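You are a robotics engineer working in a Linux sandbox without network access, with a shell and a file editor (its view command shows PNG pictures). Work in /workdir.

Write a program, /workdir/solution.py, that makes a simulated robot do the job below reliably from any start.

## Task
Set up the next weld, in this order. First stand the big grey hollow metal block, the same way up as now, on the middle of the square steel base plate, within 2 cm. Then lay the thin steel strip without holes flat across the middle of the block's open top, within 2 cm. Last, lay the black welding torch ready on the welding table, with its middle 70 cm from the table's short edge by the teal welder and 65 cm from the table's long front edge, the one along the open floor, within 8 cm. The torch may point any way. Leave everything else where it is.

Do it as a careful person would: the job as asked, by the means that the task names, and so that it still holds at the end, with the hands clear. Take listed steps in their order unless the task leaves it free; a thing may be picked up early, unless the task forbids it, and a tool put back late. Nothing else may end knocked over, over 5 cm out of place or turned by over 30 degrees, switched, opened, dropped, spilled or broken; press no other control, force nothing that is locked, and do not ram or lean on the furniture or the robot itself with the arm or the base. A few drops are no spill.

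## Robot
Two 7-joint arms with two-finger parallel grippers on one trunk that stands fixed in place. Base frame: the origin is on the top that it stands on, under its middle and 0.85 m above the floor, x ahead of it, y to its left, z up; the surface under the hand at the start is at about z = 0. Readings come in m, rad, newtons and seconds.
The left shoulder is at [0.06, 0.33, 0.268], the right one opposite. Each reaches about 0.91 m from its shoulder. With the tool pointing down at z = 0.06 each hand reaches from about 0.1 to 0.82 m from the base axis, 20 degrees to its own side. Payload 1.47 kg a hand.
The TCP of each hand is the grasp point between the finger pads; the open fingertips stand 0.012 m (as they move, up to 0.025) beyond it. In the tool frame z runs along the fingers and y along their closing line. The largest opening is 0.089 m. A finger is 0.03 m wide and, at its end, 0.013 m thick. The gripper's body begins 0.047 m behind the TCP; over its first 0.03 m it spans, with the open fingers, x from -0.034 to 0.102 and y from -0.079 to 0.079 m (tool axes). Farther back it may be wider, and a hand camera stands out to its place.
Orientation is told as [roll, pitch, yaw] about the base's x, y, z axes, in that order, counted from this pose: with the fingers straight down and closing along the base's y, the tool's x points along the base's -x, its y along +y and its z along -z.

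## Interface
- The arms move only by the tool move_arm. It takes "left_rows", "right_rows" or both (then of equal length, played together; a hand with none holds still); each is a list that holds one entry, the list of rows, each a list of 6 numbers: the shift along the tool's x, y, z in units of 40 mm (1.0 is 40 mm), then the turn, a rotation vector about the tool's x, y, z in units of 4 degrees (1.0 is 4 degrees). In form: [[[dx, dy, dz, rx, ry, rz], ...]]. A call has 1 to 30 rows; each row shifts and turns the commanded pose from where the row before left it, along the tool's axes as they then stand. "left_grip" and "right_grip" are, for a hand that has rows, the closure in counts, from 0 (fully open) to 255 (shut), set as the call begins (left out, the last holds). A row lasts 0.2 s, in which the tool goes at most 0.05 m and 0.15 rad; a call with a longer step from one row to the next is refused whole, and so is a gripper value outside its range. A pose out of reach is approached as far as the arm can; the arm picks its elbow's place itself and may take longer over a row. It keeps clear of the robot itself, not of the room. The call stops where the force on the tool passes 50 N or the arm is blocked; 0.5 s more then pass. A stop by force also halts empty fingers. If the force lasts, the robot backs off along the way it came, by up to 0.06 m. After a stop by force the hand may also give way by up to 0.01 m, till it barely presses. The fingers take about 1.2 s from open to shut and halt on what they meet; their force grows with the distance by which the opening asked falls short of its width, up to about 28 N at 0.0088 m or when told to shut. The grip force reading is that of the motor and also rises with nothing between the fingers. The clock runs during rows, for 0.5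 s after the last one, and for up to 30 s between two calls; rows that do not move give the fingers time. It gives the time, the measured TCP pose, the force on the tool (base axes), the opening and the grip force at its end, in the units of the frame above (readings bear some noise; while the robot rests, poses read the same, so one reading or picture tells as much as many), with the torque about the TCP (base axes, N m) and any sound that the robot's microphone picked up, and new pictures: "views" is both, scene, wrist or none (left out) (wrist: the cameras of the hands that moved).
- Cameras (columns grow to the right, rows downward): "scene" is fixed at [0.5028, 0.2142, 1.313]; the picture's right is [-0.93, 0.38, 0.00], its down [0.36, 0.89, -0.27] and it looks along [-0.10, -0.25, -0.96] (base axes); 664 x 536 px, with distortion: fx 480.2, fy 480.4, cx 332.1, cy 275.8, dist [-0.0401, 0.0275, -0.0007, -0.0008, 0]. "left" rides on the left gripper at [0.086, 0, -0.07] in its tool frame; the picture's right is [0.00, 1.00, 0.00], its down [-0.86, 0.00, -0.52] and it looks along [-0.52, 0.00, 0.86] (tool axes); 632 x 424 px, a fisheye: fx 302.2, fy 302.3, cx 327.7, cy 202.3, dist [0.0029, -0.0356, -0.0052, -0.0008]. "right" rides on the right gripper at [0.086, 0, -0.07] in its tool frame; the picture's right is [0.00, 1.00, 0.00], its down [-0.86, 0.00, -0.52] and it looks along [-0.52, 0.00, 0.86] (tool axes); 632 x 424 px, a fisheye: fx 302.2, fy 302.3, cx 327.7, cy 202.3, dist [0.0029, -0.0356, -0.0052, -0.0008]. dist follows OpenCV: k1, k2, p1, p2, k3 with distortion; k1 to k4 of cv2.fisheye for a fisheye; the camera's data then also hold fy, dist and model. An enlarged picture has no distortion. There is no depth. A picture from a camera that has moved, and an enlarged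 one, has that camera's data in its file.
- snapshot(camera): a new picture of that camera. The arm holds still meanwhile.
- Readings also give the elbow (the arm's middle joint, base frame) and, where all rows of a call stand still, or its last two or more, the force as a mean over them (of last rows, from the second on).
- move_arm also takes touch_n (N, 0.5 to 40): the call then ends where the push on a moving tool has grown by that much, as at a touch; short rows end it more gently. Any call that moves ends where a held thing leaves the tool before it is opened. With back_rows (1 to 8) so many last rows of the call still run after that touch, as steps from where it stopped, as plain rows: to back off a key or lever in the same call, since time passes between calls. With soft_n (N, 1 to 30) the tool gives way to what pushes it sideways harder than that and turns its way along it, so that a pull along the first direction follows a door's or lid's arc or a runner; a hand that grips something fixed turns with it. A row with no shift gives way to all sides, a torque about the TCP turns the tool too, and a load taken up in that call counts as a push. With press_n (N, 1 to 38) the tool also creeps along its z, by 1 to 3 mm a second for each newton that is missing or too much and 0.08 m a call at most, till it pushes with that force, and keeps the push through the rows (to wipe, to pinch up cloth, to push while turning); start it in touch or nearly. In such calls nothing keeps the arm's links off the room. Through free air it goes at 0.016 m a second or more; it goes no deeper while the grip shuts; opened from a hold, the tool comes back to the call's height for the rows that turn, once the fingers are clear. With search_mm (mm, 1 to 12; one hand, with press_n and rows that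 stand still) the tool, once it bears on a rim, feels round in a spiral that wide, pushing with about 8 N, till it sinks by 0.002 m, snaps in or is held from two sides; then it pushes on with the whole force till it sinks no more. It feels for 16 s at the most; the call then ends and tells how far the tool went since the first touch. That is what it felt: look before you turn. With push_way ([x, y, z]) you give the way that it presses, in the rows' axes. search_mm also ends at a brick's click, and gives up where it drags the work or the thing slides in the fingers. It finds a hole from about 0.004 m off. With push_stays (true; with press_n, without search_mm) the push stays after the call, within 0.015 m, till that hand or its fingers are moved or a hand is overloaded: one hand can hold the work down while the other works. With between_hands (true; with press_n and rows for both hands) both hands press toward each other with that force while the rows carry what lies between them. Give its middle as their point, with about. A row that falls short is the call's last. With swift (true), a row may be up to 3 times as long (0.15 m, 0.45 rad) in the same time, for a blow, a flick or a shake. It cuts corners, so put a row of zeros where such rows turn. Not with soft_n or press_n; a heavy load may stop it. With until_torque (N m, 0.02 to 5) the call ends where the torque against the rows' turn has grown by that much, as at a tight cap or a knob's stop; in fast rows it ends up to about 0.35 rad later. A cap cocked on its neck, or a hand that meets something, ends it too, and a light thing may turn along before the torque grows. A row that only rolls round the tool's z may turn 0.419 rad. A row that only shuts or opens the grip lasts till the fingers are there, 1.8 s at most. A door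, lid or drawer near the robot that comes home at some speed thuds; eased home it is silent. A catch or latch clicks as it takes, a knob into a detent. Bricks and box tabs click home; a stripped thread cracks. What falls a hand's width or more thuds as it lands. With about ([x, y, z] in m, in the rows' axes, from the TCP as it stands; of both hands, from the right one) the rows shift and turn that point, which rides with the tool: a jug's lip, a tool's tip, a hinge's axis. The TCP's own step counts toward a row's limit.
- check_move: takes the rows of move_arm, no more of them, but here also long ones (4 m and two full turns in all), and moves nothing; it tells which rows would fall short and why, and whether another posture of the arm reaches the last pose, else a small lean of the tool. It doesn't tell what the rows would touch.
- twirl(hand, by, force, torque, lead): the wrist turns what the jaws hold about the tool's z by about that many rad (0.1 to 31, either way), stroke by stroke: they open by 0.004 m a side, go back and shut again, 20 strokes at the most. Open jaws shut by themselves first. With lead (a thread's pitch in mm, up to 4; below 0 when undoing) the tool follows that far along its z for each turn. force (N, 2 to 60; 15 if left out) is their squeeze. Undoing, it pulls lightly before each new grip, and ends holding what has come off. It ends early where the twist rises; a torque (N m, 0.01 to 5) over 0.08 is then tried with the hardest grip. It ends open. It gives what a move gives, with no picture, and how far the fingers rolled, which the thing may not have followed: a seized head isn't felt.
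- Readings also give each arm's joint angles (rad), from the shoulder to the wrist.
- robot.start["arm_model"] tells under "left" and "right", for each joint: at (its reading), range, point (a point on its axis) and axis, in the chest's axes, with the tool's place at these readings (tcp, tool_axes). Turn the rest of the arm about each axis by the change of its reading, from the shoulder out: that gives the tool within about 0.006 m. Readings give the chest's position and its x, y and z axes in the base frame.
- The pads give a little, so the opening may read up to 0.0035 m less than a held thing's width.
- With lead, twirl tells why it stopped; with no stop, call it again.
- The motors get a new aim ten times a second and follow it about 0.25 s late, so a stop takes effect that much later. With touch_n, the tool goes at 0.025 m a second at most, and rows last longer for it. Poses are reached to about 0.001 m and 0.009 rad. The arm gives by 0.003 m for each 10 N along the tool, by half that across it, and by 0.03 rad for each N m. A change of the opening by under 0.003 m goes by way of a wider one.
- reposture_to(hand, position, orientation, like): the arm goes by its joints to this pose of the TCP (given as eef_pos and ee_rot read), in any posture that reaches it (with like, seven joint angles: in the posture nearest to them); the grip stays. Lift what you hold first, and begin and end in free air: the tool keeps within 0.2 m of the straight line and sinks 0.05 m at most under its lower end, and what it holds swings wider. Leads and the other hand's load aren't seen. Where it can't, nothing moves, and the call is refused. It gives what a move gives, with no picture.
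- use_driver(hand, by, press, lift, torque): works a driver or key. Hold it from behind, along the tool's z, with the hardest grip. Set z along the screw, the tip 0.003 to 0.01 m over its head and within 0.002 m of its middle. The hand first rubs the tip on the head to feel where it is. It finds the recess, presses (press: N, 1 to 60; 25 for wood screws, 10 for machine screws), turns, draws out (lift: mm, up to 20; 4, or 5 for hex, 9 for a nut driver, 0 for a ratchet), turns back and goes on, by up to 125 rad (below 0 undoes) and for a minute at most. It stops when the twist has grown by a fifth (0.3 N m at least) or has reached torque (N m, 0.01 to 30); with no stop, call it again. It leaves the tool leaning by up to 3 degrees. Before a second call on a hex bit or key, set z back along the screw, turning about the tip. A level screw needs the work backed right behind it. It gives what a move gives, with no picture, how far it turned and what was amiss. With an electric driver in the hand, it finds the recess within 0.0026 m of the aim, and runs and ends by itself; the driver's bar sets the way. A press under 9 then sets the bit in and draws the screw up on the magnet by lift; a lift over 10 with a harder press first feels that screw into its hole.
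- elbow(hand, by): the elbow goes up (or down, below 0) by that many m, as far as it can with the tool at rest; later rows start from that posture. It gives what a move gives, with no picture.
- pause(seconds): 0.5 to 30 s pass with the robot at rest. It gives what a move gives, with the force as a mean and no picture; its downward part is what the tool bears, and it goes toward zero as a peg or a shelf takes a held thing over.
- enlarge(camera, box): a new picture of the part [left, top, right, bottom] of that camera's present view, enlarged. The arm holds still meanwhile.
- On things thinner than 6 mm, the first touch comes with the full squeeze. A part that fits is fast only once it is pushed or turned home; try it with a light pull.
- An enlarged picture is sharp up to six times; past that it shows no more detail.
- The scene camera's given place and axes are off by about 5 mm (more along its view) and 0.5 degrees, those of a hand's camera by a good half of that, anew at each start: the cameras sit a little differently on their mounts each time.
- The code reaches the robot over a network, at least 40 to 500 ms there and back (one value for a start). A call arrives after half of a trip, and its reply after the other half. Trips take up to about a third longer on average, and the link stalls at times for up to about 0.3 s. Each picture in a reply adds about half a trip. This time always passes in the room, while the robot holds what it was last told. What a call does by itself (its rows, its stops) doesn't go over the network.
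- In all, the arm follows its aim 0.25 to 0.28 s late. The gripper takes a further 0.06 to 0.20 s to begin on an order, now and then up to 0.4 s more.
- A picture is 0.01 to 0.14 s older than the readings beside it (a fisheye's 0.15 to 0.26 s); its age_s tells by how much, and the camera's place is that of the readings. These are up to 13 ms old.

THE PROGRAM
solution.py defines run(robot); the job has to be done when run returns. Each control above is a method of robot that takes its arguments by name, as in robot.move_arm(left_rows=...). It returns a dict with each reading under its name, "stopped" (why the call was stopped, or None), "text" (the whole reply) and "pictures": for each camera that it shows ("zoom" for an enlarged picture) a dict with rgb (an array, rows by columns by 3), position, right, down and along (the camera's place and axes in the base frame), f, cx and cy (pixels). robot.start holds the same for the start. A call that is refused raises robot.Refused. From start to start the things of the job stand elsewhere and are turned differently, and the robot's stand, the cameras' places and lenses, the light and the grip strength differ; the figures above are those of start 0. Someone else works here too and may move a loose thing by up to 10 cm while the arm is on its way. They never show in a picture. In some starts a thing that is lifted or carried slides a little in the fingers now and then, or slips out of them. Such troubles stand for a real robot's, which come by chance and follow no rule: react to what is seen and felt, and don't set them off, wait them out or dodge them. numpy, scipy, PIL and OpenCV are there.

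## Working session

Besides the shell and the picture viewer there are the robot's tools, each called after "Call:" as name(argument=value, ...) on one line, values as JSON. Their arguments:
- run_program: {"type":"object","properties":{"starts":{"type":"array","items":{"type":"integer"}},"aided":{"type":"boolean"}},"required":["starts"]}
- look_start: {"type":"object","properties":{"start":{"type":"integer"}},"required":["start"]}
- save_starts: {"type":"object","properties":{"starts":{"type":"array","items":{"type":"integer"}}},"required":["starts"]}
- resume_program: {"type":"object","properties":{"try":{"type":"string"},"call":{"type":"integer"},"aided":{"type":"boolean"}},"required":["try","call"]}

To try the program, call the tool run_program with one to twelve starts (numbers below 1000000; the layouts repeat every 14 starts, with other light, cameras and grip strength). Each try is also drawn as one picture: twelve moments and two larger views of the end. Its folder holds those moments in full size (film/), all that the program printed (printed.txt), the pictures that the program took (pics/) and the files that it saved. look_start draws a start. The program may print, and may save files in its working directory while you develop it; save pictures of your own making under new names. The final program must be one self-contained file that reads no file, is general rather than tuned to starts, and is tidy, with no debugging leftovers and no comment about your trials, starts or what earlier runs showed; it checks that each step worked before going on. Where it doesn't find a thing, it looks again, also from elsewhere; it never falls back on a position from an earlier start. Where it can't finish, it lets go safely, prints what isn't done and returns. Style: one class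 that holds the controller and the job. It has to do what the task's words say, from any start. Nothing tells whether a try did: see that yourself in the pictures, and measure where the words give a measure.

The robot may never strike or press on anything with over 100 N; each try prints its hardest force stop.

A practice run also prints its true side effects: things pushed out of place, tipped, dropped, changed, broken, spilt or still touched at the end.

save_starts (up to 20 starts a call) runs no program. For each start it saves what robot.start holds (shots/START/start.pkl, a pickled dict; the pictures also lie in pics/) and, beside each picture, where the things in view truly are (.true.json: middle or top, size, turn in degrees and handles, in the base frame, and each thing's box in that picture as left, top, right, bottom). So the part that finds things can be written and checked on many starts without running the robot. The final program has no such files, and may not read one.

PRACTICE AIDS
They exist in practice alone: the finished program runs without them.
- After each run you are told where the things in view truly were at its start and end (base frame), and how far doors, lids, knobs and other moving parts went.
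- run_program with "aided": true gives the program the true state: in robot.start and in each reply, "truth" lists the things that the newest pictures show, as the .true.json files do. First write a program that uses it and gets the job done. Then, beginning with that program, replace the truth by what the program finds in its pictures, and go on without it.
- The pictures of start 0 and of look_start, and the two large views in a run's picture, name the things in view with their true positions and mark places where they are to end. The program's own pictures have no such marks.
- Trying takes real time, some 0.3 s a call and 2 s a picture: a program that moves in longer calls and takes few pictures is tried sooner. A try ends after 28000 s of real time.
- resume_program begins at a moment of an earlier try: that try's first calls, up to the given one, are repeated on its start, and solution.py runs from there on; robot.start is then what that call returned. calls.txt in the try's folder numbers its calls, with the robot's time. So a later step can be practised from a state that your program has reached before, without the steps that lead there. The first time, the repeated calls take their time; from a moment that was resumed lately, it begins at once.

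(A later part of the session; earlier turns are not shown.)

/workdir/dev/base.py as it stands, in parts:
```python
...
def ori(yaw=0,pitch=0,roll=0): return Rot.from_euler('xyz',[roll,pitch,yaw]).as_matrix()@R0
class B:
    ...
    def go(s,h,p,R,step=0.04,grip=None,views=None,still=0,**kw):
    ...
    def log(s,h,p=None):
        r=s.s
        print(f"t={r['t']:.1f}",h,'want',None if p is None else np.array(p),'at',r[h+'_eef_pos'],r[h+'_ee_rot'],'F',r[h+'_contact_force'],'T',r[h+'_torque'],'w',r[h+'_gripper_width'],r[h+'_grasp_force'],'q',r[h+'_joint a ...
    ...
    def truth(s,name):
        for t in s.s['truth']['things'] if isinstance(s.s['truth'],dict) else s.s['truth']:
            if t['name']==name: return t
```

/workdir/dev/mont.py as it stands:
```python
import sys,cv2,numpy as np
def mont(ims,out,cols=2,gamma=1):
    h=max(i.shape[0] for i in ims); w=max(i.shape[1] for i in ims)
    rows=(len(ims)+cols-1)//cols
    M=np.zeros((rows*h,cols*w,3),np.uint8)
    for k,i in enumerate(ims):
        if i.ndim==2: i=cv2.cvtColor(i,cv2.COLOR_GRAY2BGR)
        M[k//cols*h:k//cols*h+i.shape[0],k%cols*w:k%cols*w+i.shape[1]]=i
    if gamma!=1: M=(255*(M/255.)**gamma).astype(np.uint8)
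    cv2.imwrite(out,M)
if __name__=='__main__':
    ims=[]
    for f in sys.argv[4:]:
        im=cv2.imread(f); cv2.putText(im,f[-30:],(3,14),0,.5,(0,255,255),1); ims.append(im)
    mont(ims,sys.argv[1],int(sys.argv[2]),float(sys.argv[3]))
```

Call:
run_program(starts=[0], aided=true)

```text
start 0: the program ran to its end; ended at 138 s after 57 calls; force stops 0; side effects: none; picture: runs/003_start0/film.png
truly, at the start (base frame, m): hollow metal block middle [0.42, 0.03, 0.048], turned -90.0 degrees; base plate top top [0.594, 0.292, 0.008], turned -90.0 degrees; steel test strip middle [0.203, 0.144, 0.003], turned -90.0 degrees; welding torch middle [0.549, -0.333, 0.027], turned -30.0 degrees; welding table tool side top [0.57, -0.39, 0.0], turned -90.0 degrees; steel base plate middle [0.594, 0.292, 0.004], turned -90.0 degrees; knurled fixture pin middle [0.55, 0.4, 0.009], turned -19.0 degrees; flat fixture stop middle [0.55, 0.427, 0.006], turned -90.0 degrees; knurled fixture pin middle [0.55, 0.45, 0.009], turned -90.0 degrees; knurled fixture pin middle [0.7, 0.25, 0.009], turned 55.0 degrees; knurled fixture pin middle [0.7, 0.3, 0.009], turned -16.0 degrees; knurled fixture pin middle [0.65, 0.4, 0.009], turned 18.0 degrees; flat fixture stop middle [0.7, 0.277, 0.006], turned -90.0 degrees; gas nozzle middle [0.513, -0.128, 0.027], turned -30.0 degrees; flat fixture stop middle [0.65, 0.427, 0.006], turned -90.0 degrees; knurled fixture pin middle [0.65, 0.45, 0.009], turned -53.0 degrees
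truly, at the end (base frame, m): hollow metal block middle [0.595, 0.291, 0.056], turned -90.0 degrees; steel test strip middle [0.595, 0.292, 0.108], turned -90.0 degrees; welding torch middle [0.571, -0.077, 0.027], turned -29.0 degrees; welding table tool side top [0.57, -0.39, 0.0], turned -90.0 degrees; torch trigger middle [0.462, -0.18, 0.053], slid to -0.0 (shut 0.0, open 0.003); gas nozzle middle [0.533, 0.128, 0.027], turned -29.0 degrees; knurled fixture pin middle [0.55, 0.45, 0.009], turned -90.0 degrees; knurled fixture pin middle [0.55, 0.4, 0.009], turned -19.0 degrees; flat fixture stop middle [0.55, 0.427, 0.006], turned -90.0 degrees; steel base plate middle [0.594, 0.292, 0.004], turned -90.0 degrees; knurled fixture pin middle [0.65, 0.45, 0.009], turned -53.0 degrees; knurled fixture pin middle [0.65, 0.4, 0.009], turned 18.0 degrees; flat fixture stop middle [0.65, 0.427, 0.006], turned -90.0 degrees
truly, parts that move: torch trigger slides from 0 (shut) to 3 (open) mm: -0 at the start, -0 to -0 on the way, -0 at the end; anti-spatter spray bottle trigger turns from 0 (shut) to 20 (open) degrees: -0 at the start, -0 to -0 on the way, -0 at the end
gripper_width: 0.0676
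left_grasp_force: 0.1
left_joint angles: [0.529, -0.777, -0.649, 2.334, -0.442, 1.478, -3.061]
left_elbow: [-0.0773, 0.4468, 0.5066]
right_eef_pos: [0.439, -0.3959, 0.0643]
right_ee_rot: [-0.019, 0.002, -1.714]
right_contact_force: [0.2, -5.3, -15.0]
right_mean force: [-0.57, -5.11, -14.6]
right_torque: [0.16, 0.33, 0.06]
right_gripper_width: 0.0453
right_grasp_force: 27.4
right_joint angles: [0.674, 0.054, -0.84, 2.534, 0.075, 0.59, -1.656]
right_elbow: [0.1251, -0.3299, 0.5591]
right joints allow a turn about the tool's z of: [5.411, -1.396]
chest position: [0.0001, 0.0, 0.2682]
chest axes: [[1.0, 0.0, -0.0002], [0.0, 1.0, 0.0002], [0.0002, -0.0002, 1.0]]
   truth {'name': 'welding torch', 'centre': [0.541, -0.336, 0.04], 'size': [0.289, 0.054, 0.422], 'yaw': -31.0, 'tilt': 96, 'foot_top_z': [-0.034, 0.114]}
t=125.4 right want [ 0.4553 -0.2619  0.067 ] at [0.4548, -0.2644, 0.066] [-0.003, -0.007, -1.709] F [-0.7, -7.3, -15.1] T [0.08, 0.44, 0.08] w 0.0453 27.3 q [0.819, 0.086, -0.644, 2.491, 0.082, 0.59, -1.326] None
   truth {'name': 'welding torch', 'centre': [0.557, -0.204, 0.041], 'size': [0.289, 0.054, 0.422], 'yaw': -31.0, 'tilt': 96, 'foot_top_z': [-0.032, 0.115]}
t=128.4 right want [ 0.4658 -0.1304  0.067 ] at [0.4658, -0.1314, 0.0668] [0.002, -0.005, -1.711] F [0.3, -6.6, -15.5] T [0.03, 0.44, 0.1] w 0.0453 27.0 q [1.009, 0.241, -0.548, 2.3, 0.201, 0.646, -1.121] None
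   truth {'name': 'welding torch', 'centre': [0.568, -0.071, 0.042], 'size': [0.289, 0.054, 0.422], 'yaw': -31.0, 'tilt': 96, 'foot_top_z': [-0.031, 0.115]}
t=131.4 right want [ 0.4658 -0.1304  0.027 ] at [0.4706, -0.1299, 0.0335] [0.028, 0.007, -1.717] F [-1.7, -8.9, -1.4] T [0.14, -0.02, 0.1] w 0.0456 27.5 q [0.963, 0.33, -0.49, 2.314, 0.286, 0.525, -1.173] None
   truth {'name': 'welding torch', 'centre': [0.575, -0.071, 0.027], 'size': [0.289, 0.054, 0.422], 'yaw': -30.0, 'tilt': 90, 'foot_top_z': [0.0, 0.054]}
t=135.9 right want None at [0.4688, -0.1335, 0.0335] [0.021, 0.016, -1.714] F [0.0, 0.6, -0.3] T [-0.01, -0.02, 0.02] w 0.089 0.0 q [0.948, 0.319, -0.482, 2.325, 0.293, 0.524, -1.194] None
t=138.1 right want [ 0.4658 -0.1304  0.227 ] at [0.4696, -0.1215, 0.2262] [0.002, -0.003, -1.707] F [0.9, 0.5, 0.2] T [-0.03, -0.01, 0.02] w 0.089 0.1 q [1.002, -0.033, -0.524, 2.079, -0.023, 1.091, -0.946] None
   truth {'name': 'welding torch', 'centre': [0.571, -0.077, 0.027], 'size': [0.289, 0.054, 0.422], 'yaw': -29.0, 'tilt': 90, 'foot_top_z': [0.0, 0.054]}
```

```bash
cd /workdir; grep -E "^t=|TOUCH|truth|mean" runs/003_start0/printed.txt | cut -c1-330; ls runs/003_start0/pics
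```

```text
t=2.1 left want [0.33 0.3  0.05] at [0.3287, 0.3005, 0.049] [0.0, 0.0, 0.0] F [-0.5, -1.2, -0.3] T [0.01, 0.0, 0.01] w 0.089 0.1 q [1.063, -0.538, -1.143, 2.892, -0.841, 0.677, -2.445] None
t=4.0 left want None at [0.3291, 0.3003, 0.0494] [0.0, 0.0, 0.0] F [0.1, -0.5, -0.2] T [0.02, 0.0, 0.01] w 0.089 0.1 q [1.063, -0.538, -1.143, 2.892, -0.84, 0.677, -2.445] None
t=8.9 left want [0.33 0.3  0.  ] at [0.3287, 0.3003, 0.0124] [0.0, 0.0, 0.0] F [0.3, -0.2, 0.9] T [0.02, 0.01, -0.01] w 0.089 0.2 q [1.278, -0.3, -1.381, 2.904, -0.805, 0.415, -2.477] stopped in row 21 (left hand): the force on the tool changed by as much as was asked; the commanded pose now lies on the row's line, as far along 
TOUCH 0 0.089 0.0124 [0.3, -0.2, 0.9]
t=9.9 left want [0.33  0.3   0.036] at [0.3304, 0.3, 0.0346] [0.0, -0.002, 0.0] F [-0.4, 0.0, 0.7] T [0.02, 0.03, 0.02] w 0.089 0.0 q [1.122, -0.445, -1.216, 2.896, -0.838, 0.574, -2.452] None
t=12.2 left want None at [0.3305, 0.3003, 0.0347] [0.0, 0.0, 0.0] F [0.4, 0.2, 0.2] T [-0.04, -0.03, -0.01] w 0.0745 0.0 q [1.124, -0.445, -1.218, 2.894, -0.836, 0.576, -2.452] None
t=15.2 left want [0.33 0.3  0.  ] at [0.3309, 0.3002, 0.0174] [0.0, 0.0, 0.0] F [0.3, 0.0, 0.4] T [0.02, 0.01, 0.0] w 0.0745 0.1 q [1.241, -0.328, -1.34, 2.897, -0.806, 0.449, -2.475] stopped in row 11 (left hand): the force on the tool changed by as much as was asked; the commanded pose now lies on the row's line, as far along 
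TOUCH 40 0.0745 0.0174 [0.3, 0.0, 0.4]
t=16.2 left want [0.33  0.3   0.036] at [0.3295, 0.299, 0.0361] [0.0, -0.002, -0.002] F [-0.7, 0.6, 0.8] T [0.0, -0.01, -0.01] w 0.0745 0.0 q [1.115, -0.452, -1.204, 2.896, -0.834, 0.581, -2.452] None
t=18.6 left want None at [0.3298, 0.2992, 0.036] [0.0, 0.0, 0.0] F [0.7, 0.6, -0.1] T [-0.01, -0.02, -0.02] w 0.0649 0.1 q [1.117, -0.45, -1.206, 2.896, -0.833, 0.581, -2.452] None
t=21.5 left want [0.33 0.3  0.  ] at [0.3309, 0.2998, 0.02] [0.0, 0.0, 0.0] F [0.9, 0.7, 0.6] T [-0.02, -0.03, 0.03] w 0.0649 0.1 q [1.216, -0.344, -1.312, 2.897, -0.81, 0.468, -2.471] stopped in row 11 (left hand): the force on the tool changed by as much as was asked; the commanded pose now lies on the row's line, as far along
TOUCH 70 0.0649 0.02 [0.9, 0.7, 0.6]
t=22.4 left want [0.33  0.3   0.036] at [0.3297, 0.2995, 0.0346] [-0.002, -0.002, 0.0] F [-0.6, 0.2, -0.1] T [0.0, -0.01, -0.01] w 0.0649 0.1 q [1.119, -0.442, -1.211, 2.896, -0.831, 0.571, -2.456] None
t=24.8 left want None at [0.3297, 0.2998, 0.0349] [0.0, 0.0, 0.0] F [0.6, 0.7, -0.1] T [-0.02, -0.01, 0.0] w 0.054 0.0 q [1.119, -0.443, -1.21, 2.896, -0.829, 0.574, -2.456] None
t=27.3 left want [0.33 0.3  0.  ] at [0.3295, 0.3, 0.0224] [0.0, 0.0, 0.0] F [0.3, 1.0, 0.7] T [0.03, 0.02, 0.04] w 0.054 0.1 q [1.189, -0.361, -1.288, 2.901, -0.817, 0.485, -2.468] stopped in row 9 (left hand): the force on the tool changed by as much as was asked; the commanded pose now lies on the row's line, as far along as 
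TOUCH 100 0.054 0.0224 [0.3, 1.0, 0.7]
t=28.3 left want [0.33  0.3   0.036] at [0.3293, 0.3006, 0.0359] [-0.002, -0.002, 0.0] F [-0.2, -0.4, 0.1] T [-0.02, 0.0, 0.0] w 0.054 0.0 q [1.103, -0.452, -1.199, 2.897, -0.833, 0.581, -2.459] None
t=30.4 left want None at [0.3294, 0.3008, 0.0358] [0.0, -0.002, 0.0] F [0.0, -0.2, -0.1] T [0.04, 0.02, -0.02] w 0.0469 0.1 q [1.105, -0.45, -1.201, 2.897, -0.831, 0.581, -2.459] None
t=32.9 left want [0.33 0.3  0.  ] at [0.3305, 0.2997, 0.0234] [0.0, 0.0, 0.0] F [0.6, -0.4, 0.8] T [0.03, -0.02, -0.02] w 0.0469 0.1 q [1.187, -0.363, -1.283, 2.897, -0.81, 0.489, -2.471] stopped in row 9 (left hand): the force on the tool changed by as much as was asked; the commanded pose now lies on the row's line, as far alo
TOUCH 120 0.0469 0.0234 [0.6, -0.4, 0.8]
t=33.9 left want [0.33  0.3   0.036] at [0.3295, 0.3001, 0.0368] [-0.002, -0.002, 0.0] F [0.7, -0.5, -0.4] T [0.01, -0.01, 0.02] w 0.0469 0.1 q [1.1, -0.454, -1.194, 2.899, -0.829, 0.583, -2.459] None
t=36.2 left want None at [0.3295, 0.3002, 0.0366] [-0.002, -0.002, 0.0] F [-1.0, 0.1, 0.4] T [0.01, 0.01, 0.01] w 0.033 0.1 q [1.103, -0.452, -1.196, 2.897, -0.827, 0.583, -2.459] None
t=38.5 left want [0.33 0.3  0.  ] at [0.3288, 0.2997, 0.0249] [0.0, -0.002, 0.0] F [0.8, 0.0, 0.6] T [0.06, 0.04, -0.04] w 0.033 0.1 q [1.164, -0.377, -1.262, 2.902, -0.817, 0.501, -2.466] stopped in row 8 (left hand): the force on the tool changed by as much as was asked; the commanded pose now lies on the row's line, as far al
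TOUCH 160 0.033 0.0249 [0.8, 0.0, 0.6]
t=39.5 left want [0.33  0.3   0.036] at [0.3293, 0.2993, 0.0359] [0.002, 0.007, -0.002] F [0.2, 0.7, -0.2] T [-0.03, -0.01, 0.0] w 0.033 0.1 q [1.115, -0.445, -1.197, 2.892, -0.815, 0.586, -2.464] None
t=42.0 left want None at [0.3303, 0.2991, 0.036] [0.003, 0.007, 0.0] F [0.5, 0.1, -0.1] T [0.04, -0.02, -0.06] w 0.0002 23.0 q [1.122, -0.44, -1.201, 2.889, -0.81, 0.585, -2.464] None
t=44.4 left want [0.33 0.3  0.  ] at [0.3305, 0.2995, 0.0244] [0.0, 0.0, 0.0] F [0.3, 0.2, 1.1] T [-0.07, 0.01, 0.0] w 0.0002 22.8 q [1.176, -0.367, -1.269, 2.897, -0.805, 0.496, -2.473] stopped in row 8 (left hand): the force on the tool changed by as much as was asked; the commanded pose now lies on the row's line, as far alon
TOUCH 255 0.0002 0.0244 [0.3, 0.2, 1.1]
t=45.3 left want [0.33  0.3   0.036] at [0.3298, 0.3003, 0.0363] [0.0, 0.0, 0.0] F [0.1, -0.6, 0.0] T [-0.01, 0.03, 0.01] w 0.0002 22.9 q [1.103, -0.445, -1.194, 2.897, -0.822, 0.578, -2.464] None
t=48.5 left want None at [0.3297, 0.3002, 0.0363] [0.0, 0.0, 0.0] F [-0.3, -0.2, -0.2] T [0.0, 0.0, -0.01] w 0.0887 0.1 q [1.103, -0.445, -1.194, 2.897, -0.82, 0.579, -2.464] None
t=50.3 left want [0.33 0.3  0.2 ] at [0.3307, 0.3019, 0.1991] [-0.002, -0.004, 0.0] F [0.3, -0.3, -0.3] T [0.0, -0.03, -0.02] w 0.0887 0.0 q [0.942, -0.925, -0.714, 2.683, -0.574, 1.292, -2.505] None
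t=53.0 left want [0.42 0.03 0.16] at [0.4196, 0.0301, 0.1598] [0.0, 0.007, 0.0] F [-0.2, -0.3, -0.5] T [0.0, 0.02, -0.01] w 0.0887 0.1 q [1.459, 0.112, -0.784, 2.15, 0.105, 0.922, -2.525] None
t=54.4 left want [0.42 0.03 0.12] at [0.4212, 0.0307, 0.1179] [0.004, -0.004, 0.0] F [0.5, -0.4, 0.2] T [0.01, -0.02, -0.02] w 0.0887 0.0 q [1.482, 0.209, -0.806, 2.201, 0.202, 0.805, -2.597] None
t=57.4 left want [0.42  0.03  0.065] at [0.4199, 0.0287, 0.0656] [-0.003, 0.0, 0.0] F [0.0, -0.5, -0.1] T [0.02, -0.01, -0.03] w 0.0887 0.0 q [1.396, 0.333, -0.705, 2.229, 0.347, 0.682, -2.695] None
t=60.1 left want None at [0.4199, 0.0287, 0.066] [-0.002, 0.0, 0.002] F [0.4, 0.7, 0.4] T [0.01, 0.07, -0.08] w 0.08 27.6 q [1.398, 0.333, -0.707, 2.229, 0.346, 0.684, -2.691] None
t=62.2 left want [0.42 0.03 0.11] at [0.4196, 0.0301, 0.1097] [-0.002, 0.0, 0.002] F [0.9, 0.2, -7.9] T [-0.01, 0.02, -0.02] w 0.08 26.7 q [1.491, 0.232, -0.815, 2.208, 0.241, 0.785, -2.62] None
left_mean force: [-0.07, -0.14, -8.67]
right_mean force: [0.24, -0.06, 0.18]
   truth {'name': 'hollow metal block', 'centre': [0.42, 0.03, 0.092], 'size': [0.08, 0.08, 0.096], 'yaw': -90.0, 'tilt': 0, 'foot_top_z': [0.044, 0.14]}
t=66.4 left want [0.594 0.292 0.11 ] at [0.5938, 0.2896, 0.1099] [0.002, 0.004, -0.004] F [-0.2, -0.2, -9.1] T [0.0, 0.0, -0.04] w 0.08 27.5 q [0.075, 0.356, 0.002, 1.934, -0.003, 0.855, -3.065] None
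   truth {'name': 'hollow metal block', 'centre': [0.594, 0.29, 0.092], 'size': [0.08, 0.08, 0.096], 'yaw': -90.0, 'tilt': 0, 'foot_top_z': [0.044, 0.141]}
t=67.8 left want [0.594 0.292 0.085] at [0.5936, 0.2933, 0.0855] [-0.002, -0.002, -0.002] F [-0.5, 0.1, -8.3] T [0.01, -0.03, 0.01] w 0.08 27.4 q [0.065, 0.393, 0.005, 1.96, -0.002, 0.785, -3.075] None
t=70.3 left want [0.594 0.292 0.06 ] at [0.5936, 0.2913, 0.0742] [-0.002, -0.002, -0.004] F [-0.1, 0.2, -7.9] T [-0.04, 0.02, 0.0] w 0.08 27.1 q [0.063, 0.414, 0.009, 1.965, -0.003, 0.761, -3.07] stopped in row 9 (left hand): the force on the tool changed by as much as was asked; the commanded pose now lies on the row's line, as
   truth {'name': 'hollow metal block', 'centre': [0.593, 0.291, 0.056], 'size': [0.08, 0.08, 0.096], 'yaw': -90.0, 'tilt': 0, 'foot_top_z': [0.008, 0.105]}
t=72.7 left want None at [0.5945, 0.2914, 0.0741] [-0.002, -0.002, -0.004] F [-0.8, 0.7, -0.6] T [0.03, 0.0, 0.02] w 0.0887 0.2 q [0.063, 0.417, 0.009, 1.962, -0.003, 0.761, -3.07] None
t=74.8 left want [0.594 0.292 0.2  ] at [0.5938, 0.2925, 0.2001] [0.002, 0.002, 0.005] F [0.2, -0.3, -1.0] T [0.0, 0.03, -0.01] w 0.0887 0.0 q [0.049, 0.241, 0.024, 1.819, -0.009, 1.084, -3.06] None
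   truth {'name': 'hollow metal block', 'centre': [0.595, 0.291, 0.056], 'size': [0.08, 0.08, 0.096], 'yaw': -90.0, 'tilt': 0, 'foot_top_z': [0.008, 0.105]}
t=79.0 left want [0.203 0.144 0.15 ] at [0.2059, 0.1439, 0.1489] [0.0, 0.0, 1.567] F [0.0, -0.4, 0.3] T [0.01, -0.01, 0.0] w 0.0646 0.0 q [0.384, -0.892, 0.536, 2.897, 0.461, 1.107, -1.051] None
t=80.9 left want [0.203 0.144 0.04 ] at [0.1999, 0.1437, 0.042] [0.0, -0.004, 1.576] F [0.2, -0.8, 0.1] T [0.03, -0.01, -0.01] w 0.0646 0.0 q [0.469, -0.463, 0.635, 3.051, 0.539, 0.539, -0.986] None
t=84.2 left want [0.203 0.144 0.01 ] at [0.2023, 0.1434, 0.0201] [0.0, 0.0, 1.574] F [-0.4, -1.2, 0.4] T [0.04, -0.01, 0.0] w 0.0646 0.1 q [0.433, -0.309, 0.665, 3.054, 0.527, 0.384, -0.988] stopped in row 13 (left hand): the force on the tool changed by as much as was asked; the commanded pose now lies on the row's line, as far
t=85.1 left want [0.2023 0.1434 0.0231] at [0.2031, 0.1431, 0.0234] [0.0, 0.0, 1.565] F [0.0, 0.3, 0.0] T [0.0, 0.04, -0.03] w 0.0646 0.1 q [0.438, -0.33, 0.658, 3.051, 0.525, 0.407, -0.998] None
t=87.7 left want None at [0.2032, 0.1431, 0.0233] [0.0, 0.0, 1.565] F [-2.1, 2.0, 5.9] T [0.27, 0.3, 0.07] w 0.0502 27.9 q [0.436, -0.33, 0.656, 3.051, 0.525, 0.405, -0.998] None
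t=90.3 left want [0.203 0.144 0.16 ] at [0.202, 0.1446, 0.1599] [-0.002, 0.002, 1.574] F [0.6, 0.7, -3.0] T [-0.02, -0.04, 0.0] w 0.0502 27.9 q [0.459, -0.901, 0.456, 2.887, 0.391, 1.131, -0.986] None
left_mean force: [-0.11, 0.37, -2.21]
right_mean force: [-0.13, -0.04, -0.19]
   truth {'name': 'steel test strip', 'centre': [0.202, 0.145, 0.139], 'size': [0.12, 0.05, 0.006], 'yaw': -90.0, 'tilt': 0, 'foot_top_z': [0.136, 0.142]}
t=95.3 left want [0.594 0.292 0.16 ] at [0.5942, 0.2928, 0.1594] [0.001, 0.0, 1.572] F [0.0, 0.4, -3.0] T [-0.02, 0.02, 0.0] w 0.0502 27.8 q [-0.01, 0.286, 0.087, 1.88, -0.03, 0.977, -1.478] None
   truth {'name': 'steel test strip', 'centre': [0.594, 0.294, 0.139], 'size': [0.12, 0.05, 0.006], 'yaw': -90.0, 'tilt': 0, 'foot_top_z': [0.136, 0.142]}
t=96.5 left want [0.594 0.292 0.14 ] at [0.5938, 0.2919, 0.1413] [0.001, 0.0, 1.572] F [0.2, 0.6, -1.6] T [0.02, 0.01, 0.04] w 0.0502 27.4 q [-0.01, 0.309, 0.087, 1.906, -0.033, 0.93, -1.475] None
t=98.9 left want [0.594 0.292 0.11 ] at [0.5947, 0.2913, 0.1279] [0.001, 0.0, 1.572] F [-0.6, 0.2, -2.7] T [0.02, 0.02, 0.03] w 0.0502 27.6 q [-0.009, 0.332, 0.089, 1.915, -0.035, 0.899, -1.471] stopped in row 8 (left hand): the force on the tool changed by as much as was asked; the commanded pose now lies on the row's line, as 
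   truth {'name': 'steel test strip', 'centre': [0.594, 0.292, 0.108], 'size': [0.12, 0.05, 0.006], 'yaw': -90.0, 'tilt': 0, 'foot_top_z': [0.105, 0.111]}
t=101.3 left want None at [0.5948, 0.2913, 0.1279] [0.004, 0.0, 1.574] F [-0.1, 1.1, 0.4] T [-0.02, 0.02, 0.0] w 0.0676 0.0 q [-0.009, 0.332, 0.089, 1.915, -0.035, 0.899, -1.471] None
t=103.2 left want [0.594 0.292 0.22 ] at [0.5937, 0.2923, 0.22] [0.0, 0.0, 1.564] F [0.4, -0.3, -0.6] T [-0.02, 0.03, 0.0] w 0.0676 0.1 q [-0.017, 0.223, 0.096, 1.787, -0.023, 1.131, -1.491] None
   truth {'name': 'steel test strip', 'centre': [0.595, 0.292, 0.108], 'size': [0.12, 0.05, 0.006], 'yaw': -90.0, 'tilt': 0, 'foot_top_z': [0.105, 0.111]}
t=107.1 left want [0.35 0.45 0.3 ] at [0.3501, 0.4478, 0.2989] [0.002, -0.004, 0.004] F [-0.2, -0.6, 0.1] T [-0.01, -0.04, 0.01] w 0.0676 0.0 q [0.532, -0.778, -0.651, 2.334, -0.443, 1.478, -3.061] None
t=110.1 right want [ 0.4448 -0.3934  0.227 ] at [0.4437, -0.3919, 0.2257] [0.002, -0.002, -0.801] F [0.6, 0.1, -0.5] T [0.01, 0.04, -0.01] w 0.0891 0.0 q [0.724, -0.394, -0.799, 2.316, -0.311, 1.126, -2.239] None
t=112.8 right want [ 0.4448 -0.3934  0.147 ] at [0.4461, -0.3938, 0.1484] [-0.003, -0.002, -1.709] F [-0.1, -0.4, -0.2] T [0.02, 0.03, -0.03] w 0.0891 0.1 q [0.59, -0.201, -0.742, 2.443, -0.182, 0.859, -1.454] None
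t=114.2 right want [ 0.4448 -0.3934  0.077 ] at [0.4457, -0.3928, 0.0776] [-0.005, -0.002, -1.709] F [0.0, 0.2, 0.6] T [-0.01, -0.03, 0.0] w 0.0891 0.0 q [0.62, 0.016, -0.778, 2.517, 0.016, 0.618, -1.606] None
t=117.0 right want [ 0.4448 -0.3934  0.027 ] at [0.4447, -0.3944, 0.0256] [0.002, 0.001, -1.71] F [0.4, 0.0, 0.1] T [0.03, -0.02, 0.02] w 0.0891 0.1 q [0.611, 0.22, -0.733, 2.534, 0.335, 0.464, -1.843] None
t=119.9 right want None at [0.4447, -0.3946, 0.0255] [0.002, 0.001, -1.71] F [-0.1, 0.5, -0.4] T [0.07, -0.35, 0.08] w 0.0455 27.5 q [0.611, 0.22, -0.733, 2.534, 0.335, 0.463, -1.843] None
t=122.4 right want [ 0.4448 -0.3934  0.067 ] at [0.439, -0.3959, 0.0643] [-0.019, 0.002, -1.714] F [0.2, -5.3, -15.0] T [0.16, 0.33, 0.06] w 0.0453 27.4 q [0.674, 0.054, -0.84, 2.534, 0.075, 0.59, -1.656] None
left_mean force: [-0.12, -0.28, -0.13]
right_mean force: [-0.57, -5.11, -14.6]
   truth {'name': 'welding torch', 'centre': [0.541, -0.336, 0.04], 'size': [0.289, 0.054, 0.422], 'yaw': -31.0, 'tilt': 96, 'foot_top_z': [-0.034, 0.114]}
t=125.4 right want [ 0.4553 -0.2619  0.067 ] at [0.4548, -0.2644, 0.066] [-0.003, -0.007, -1.709] F [-0.7, -7.3, -15.1] T [0.08, 0.44, 0.08] w 0.0453 27.3 q [0.819, 0.086, -0.644, 2.491, 0.082, 0.59, -1.326] None
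   truth {'name': 'welding torch', 'centre': [0.557, -0.204, 0.041], 'size': [0.289, 0.054, 0.422], 'yaw': -31.0, 'tilt': 96, 'foot_top_z': [-0.032, 0.115]}
t=128.4 right want [ 0.4658 -0.1304  0.067 ] at [0.4658, -0.1314, 0.0668] [0.002, -0.005, -1.711] F [0.3, -6.6, -15.5] T [0.03, 0.44, 0.1] w 0.0453 27.0 q [1.009, 0.241, -0.548, 2.3, 0.201, 0.646, -1.121] None
   truth {'name': 'welding torch', 'centre': [0.568, -0.071, 0.042], 'size': [0.289, 0.054, 0.422], 'yaw': -31.0, 'tilt': 96, 'foot_top_z': [-0.031, 0.115]}
t=131.4 right want [ 0.4658 -0.1304  0.027 ] at [0.4706, -0.1299, 0.0335] [0.028, 0.007, -1.717] F [-1.7, -8.9, -1.4] T [0.14, -0.02, 0.1] w 0.0456 27.5 q [0.963, 0.33, -0.49, 2.314, 0.286, 0.525, -1.173] None
   truth {'name': 'welding torch', 'centre': [0.575, -0.071, 0.027], 'size': [0.289, 0.054, 0.422], 'yaw': -30.0, 'tilt': 90, 'foot_top_z': [0.0, 0.054]}
t=135.9 right want None at [0.4688, -0.1335, 0.0335] [0.021, 0.016, -1.714] F [0.0, 0.6, -0.3] T [-0.01, -0.02, 0.02] w 0.089 0.0 q [0.948, 0.319, -0.482, 2.325, 0.293, 0.524, -1.194] None
t=138.1 right want [ 0.4658 -0.1304  0.227 ] at [0.4696, -0.1215, 0.2262] [0.002, -0.003, -1.707] F [0.9, 0.5, 0.2] T [-0.03, -0.01, 0.02] w 0.089 0.1 q [1.002, -0.033, -0.524, 2.079, -0.023, 1.091, -0.946] None
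   truth {'name': 'welding torch', 'centre': [0.571, -0.077, 0.027], 'size': [0.289, 0.054, 0.422], 'yaw': -29.0, 'tilt': 90, 'foot_top_z': [0.0, 0.054]}
000_left.json
000_left.png
000_right.json
000_right.png
000_scene.json
000_scene.png
034_left.json
034_left.png
037_left.json
037_left.png
038_left.json
038_left.png
038_scene.json
038_scene.png
039_left.json
039_left.png
039_scene.json
039_scene.png
044_left.json
044_left.png
044_scene.json
044_scene.png
045_left.json
045_left.png
045_scene.json
045_scene.png
050_left.json
050_left.png
051_left.json
051_left.png
051_scene.json
051_scene.png
052_left.json
052_left.png
052_scene.json
052_scene.png
057_left.json
057_left.png
057_scene.json
057_scene.png
061_right.json
061_right.png
061_scene.json
061_scene.png
064_right.json
064_right.png
066_right.json
066_right.png
066_scene.json
066_scene.png
067_right.json
067_right.png
067_scene.json
067_scene.png
068_right.json
068_right.png
068_scene.json
068_scene.png
072_right.json
072_right.png
072_scene.json
072_scene.png
```

View /workdir/runs/003_start0/film.png

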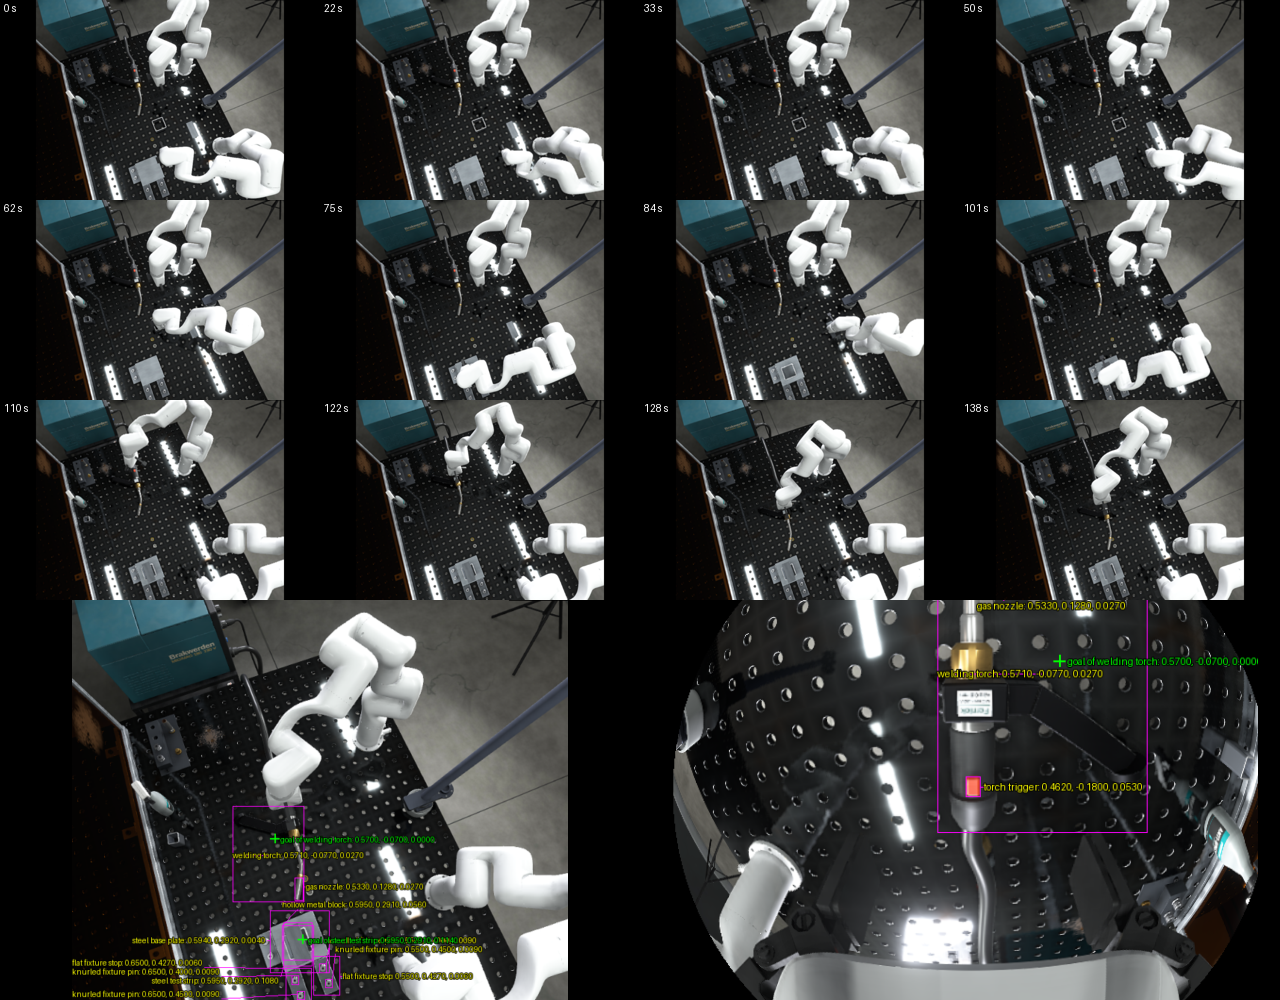

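```bash
cd /workdir; cat > dev/cam.py <<'E'
import numpy as np, cv2, json, pickle
def load(f):
    c=json.load(open(f[:-4]+'.json')); c['rgb']=cv2.imread(f)[...,::-1].copy()
    for k in ('position','right','down','along'): c[k]=np.array(c[k])
    return c
def project(c,P):
    d=P-c['position']; x=d@c['right']; y=d@c['down']; z=d@c['along']
    m=c.get('model')
    if m=='fisheye':
        r=np.hypot(x,y)+1e-12; th=np.arctan2(r,z); k=c['dist']; t2=th*th
        s=th*(1+t2*(k[0]+t2*(k[1]+t2*(k[2]+t2*k[3]))))/r
        x,y=x*s,y*s; ok=th<1.15
    else:
        ok=z>1e-3; z=np.maximum(z,1e-3); x,y=x/z,y/z
        if m=='radial':
            k1,k2,p1,p2,k3=c['dist']; r2=x*x+y*y; s=1+r2*(k1+r2*(k2+r2*k3)); ok&=r2<2
            x,y=x*s+2*p1*x*y+p2*(r2+2*x*x),y*s+p1*(r2+2*y*y)+2*p2*x*y
    u=c['f']*x+c['cx']; v=c.get('fy',c['f'])*y+c['cy']
    return np.where(ok,u,-9),np.where(ok,v,-9)
def ortho(c,x0,x1,y0,y1,z,res):
    X,Y=np.meshgrid(np.arange(x0,x1,res),np.arange(y0,y1,res),indexing='ij')
    u,v=project(c,np.stack([X,Y,X*0+z],-1))
    return cv2.remap(c['rgb'],u.astype('f'),v.astype('f'),cv2.INTER_CUBIC)
def grid(im,x0,y0,res,step=0.05):
    im=im[...,::-1].copy()
    for x in np.arange(np.ceil(x0/step)*step,x0+im.shape[0]*res,step):
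        r=int(round((x-x0)/res)); cv2.putText(im,f'{x:.2f}',(0,r+4),0,.4,(0,255,255),1)
        for y in np.arange(np.ceil(y0/step)*step,y0+im.shape[1]*res,step):
            cc=int(round((y-y0)/res)); cv2.drawMarker(im,(cc,r),(0,255,0),0,6)
    for y in np.arange(np.ceil(y0/step)*step,y0+im.shape[1]*res,step):
        cv2.putText(im,f'{y:.2f}',(int((y-y0)/res)-15,12),0,.4,(0,255,255),1)
    return im
E
cd dev; python - <<'E'
from cam import *; from mont import mont
a=load('../runs/002_start0/pics/004_right.png'); b=load('../runs/002_start0/pics/001_zoom.png')
ims=[grid(ortho(c,0.38,0.66,-0.56,-0.06,z,0.0004),0.38,-0.56,0.0004) for c,z in ((a,0.035),(b,0.035))]
mont(ims,'../v/m.png',1,0.55)
E
cd ..;P=runs/003_start0/pics; python dev/mont.py v/m2.png 2 0.7 $P/061_right.png $P/064_right.png $P/066_right.png $P/068_right.png $P/068_scene.png $P/072_scene.png
```

```text
(no output)
```

View /workdir/v/m.png

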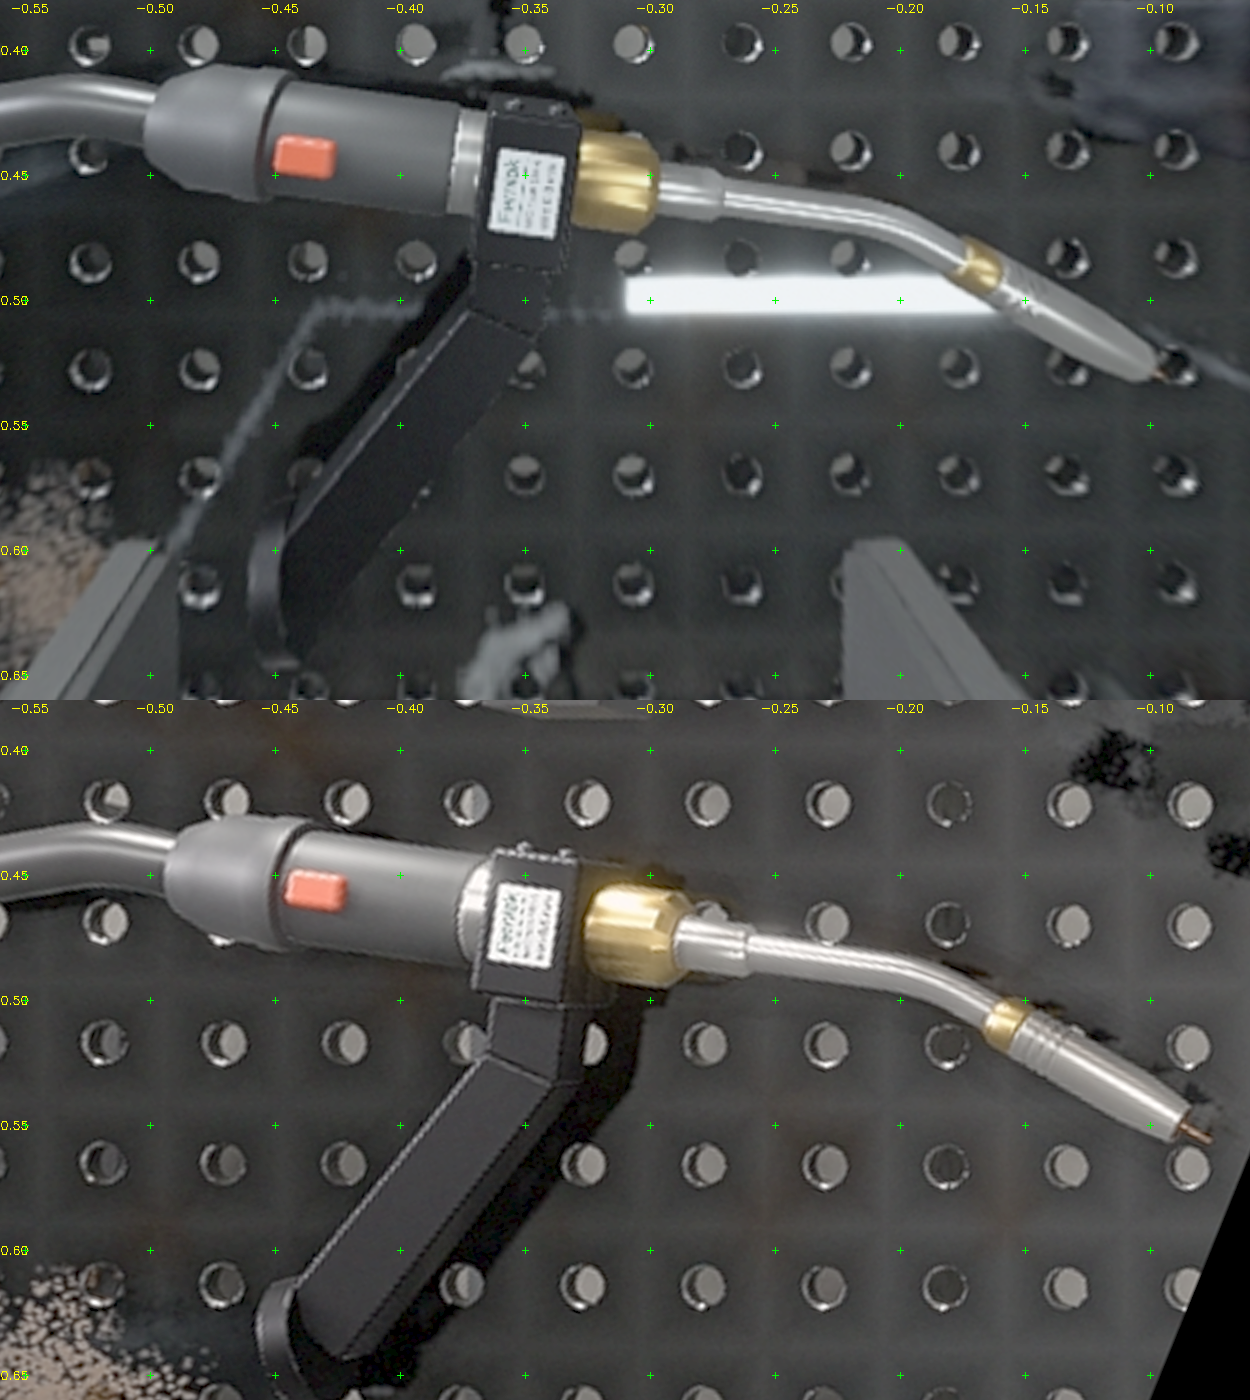

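View /workdir/v/m2.png

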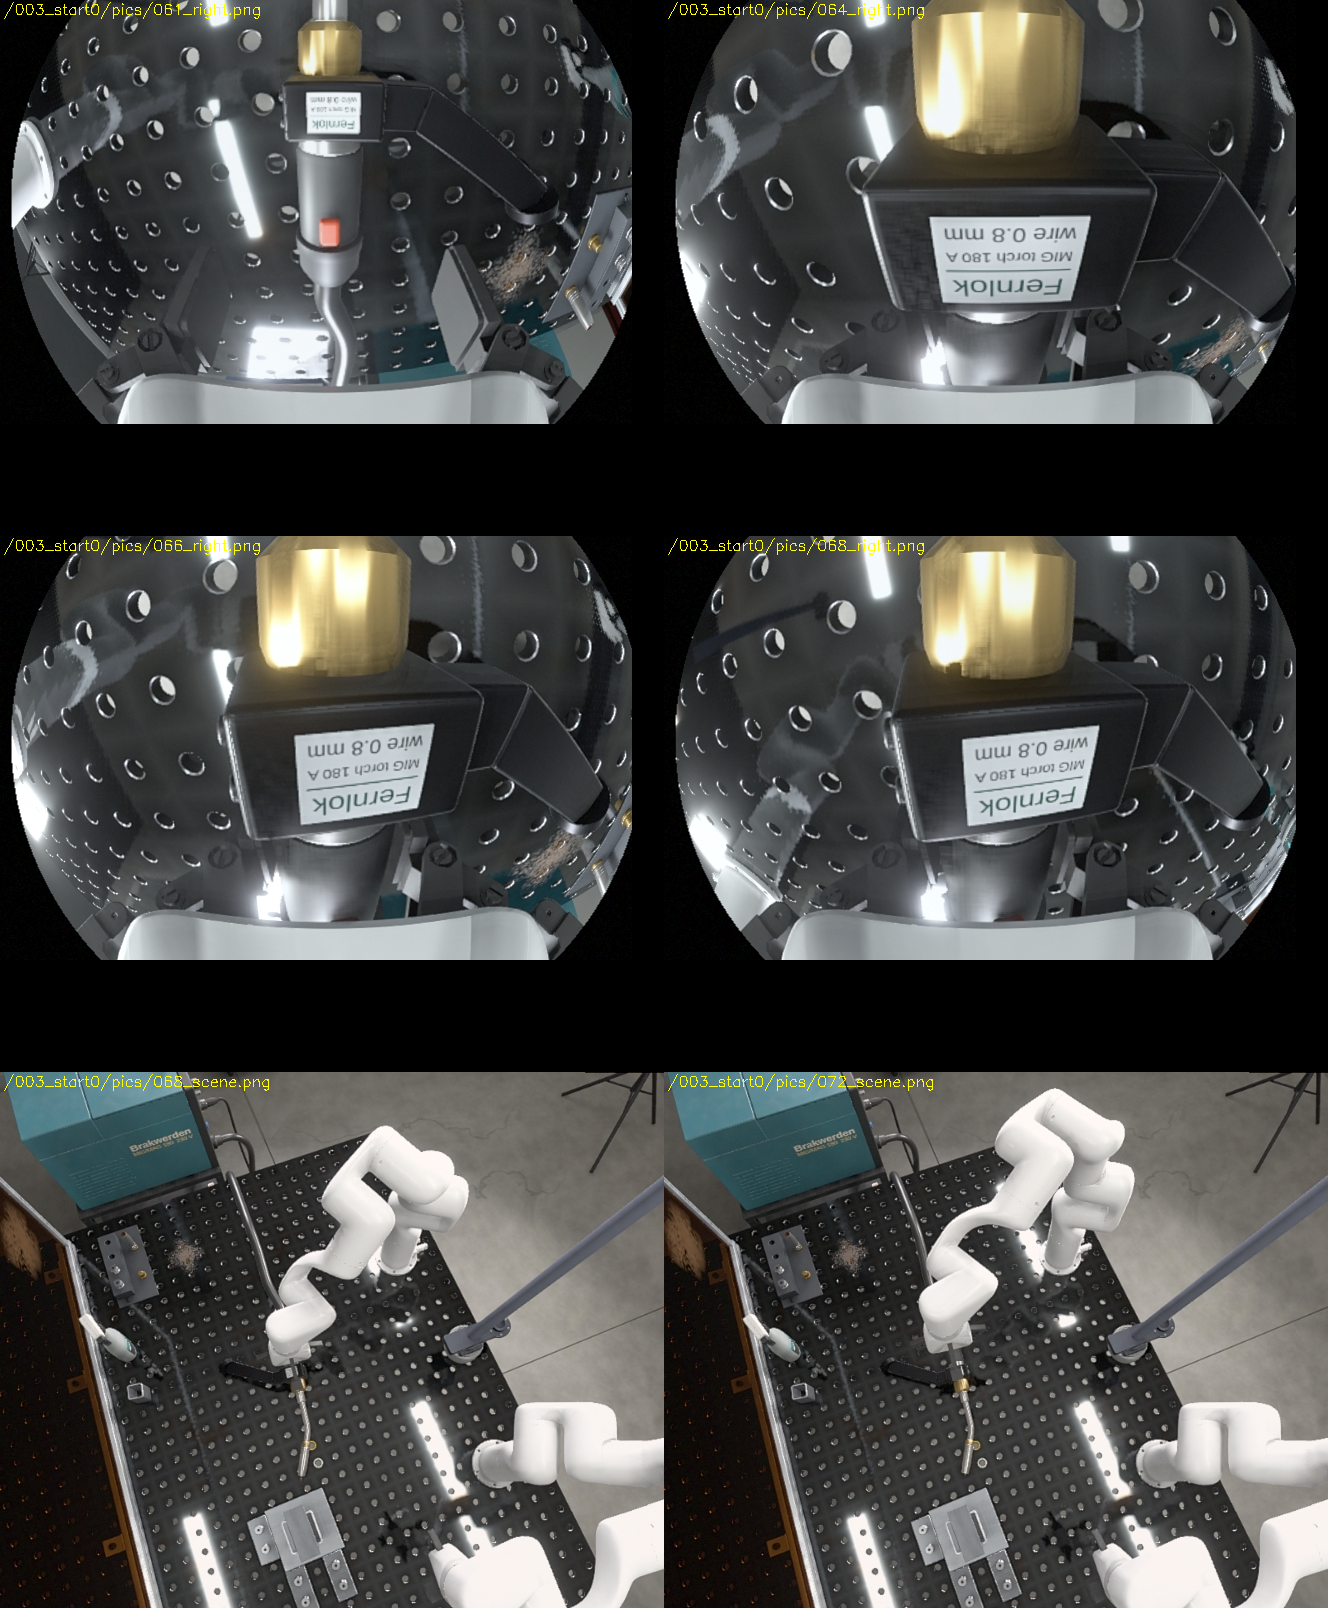

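```bash
cd /workdir; cat dev/base.py > solution.py; cat >> solution.py <<'E'
def run(robot):
    b=B(robot); Z=[[0.]*6]
    def grip(h,g,n=1,views=None):
        a={h+'_rows':[Z*n],h+'_grip':g}
        if views: a['views']=views
        r=robot.move_arm(**a); b.s.update(r); b.log(h); return r
    def tr():
        for n in ('welding torch','gas nozzle','torch trigger'):
            t=b.truth(n)
            if t: print('   truth',n,t['centre'],t.get('yaw'),t.get('tilt'),t.get('foot_top_z'))
        print('   mean',b.s.get('right_mean force'))
    h='right'
    b.go('left',[0.35,0.45,0.3],ori())
    def frame():
        t=b.truth('welding torch'); a=np.radians(t['yaw']+30)
        c=np.array(t['centre'][:2]); M=np.array([[np.cos(a),-np.sin(a)],[np.sin(a),np.cos(a)]])
        return lambda x,y,z: np.array([*(c+M@(np.array([x,y])-[0.549,-0.333])),z]),a
    for name,(x,y,z),yaw,op in [('diag',(0.528,-0.371,0.030),-37,60),('seg1',(0.497,-0.352,0.034),-8,60),('diag2',(0.517,-0.363,0.030),-37,70),('barrel',(0.4448,-0.3934,0.024),-98,0)]:
        print('=====',name)
        f,a=frame(); g=f(x,y,z); R=ori(np.radians(yaw)+a)
        b.go(h,g+[0,0,0.1],R,views='both',still=2,grip=op)
        b.go(h,g+[0,0,0.05],R)
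        b.go(h,g,R,touch_n=5,step=0.005)
        grip(h,255,6,'wrist')
        for dz in (0.015,0.03,0.06,0.1):
            b.go(h,g+[0,0,dz],R,step=0.006,still=5,views='both' if dz in(0.03,0.1) else 'wrist'); tr()
        b.go(h,g+[0,0,0.004],R,step=0.006)
        grip(h,op,6)
        b.go(h,g+[0,0,0.1],R,views='both',still=2); tr()
E
```

```text
(no output)
```

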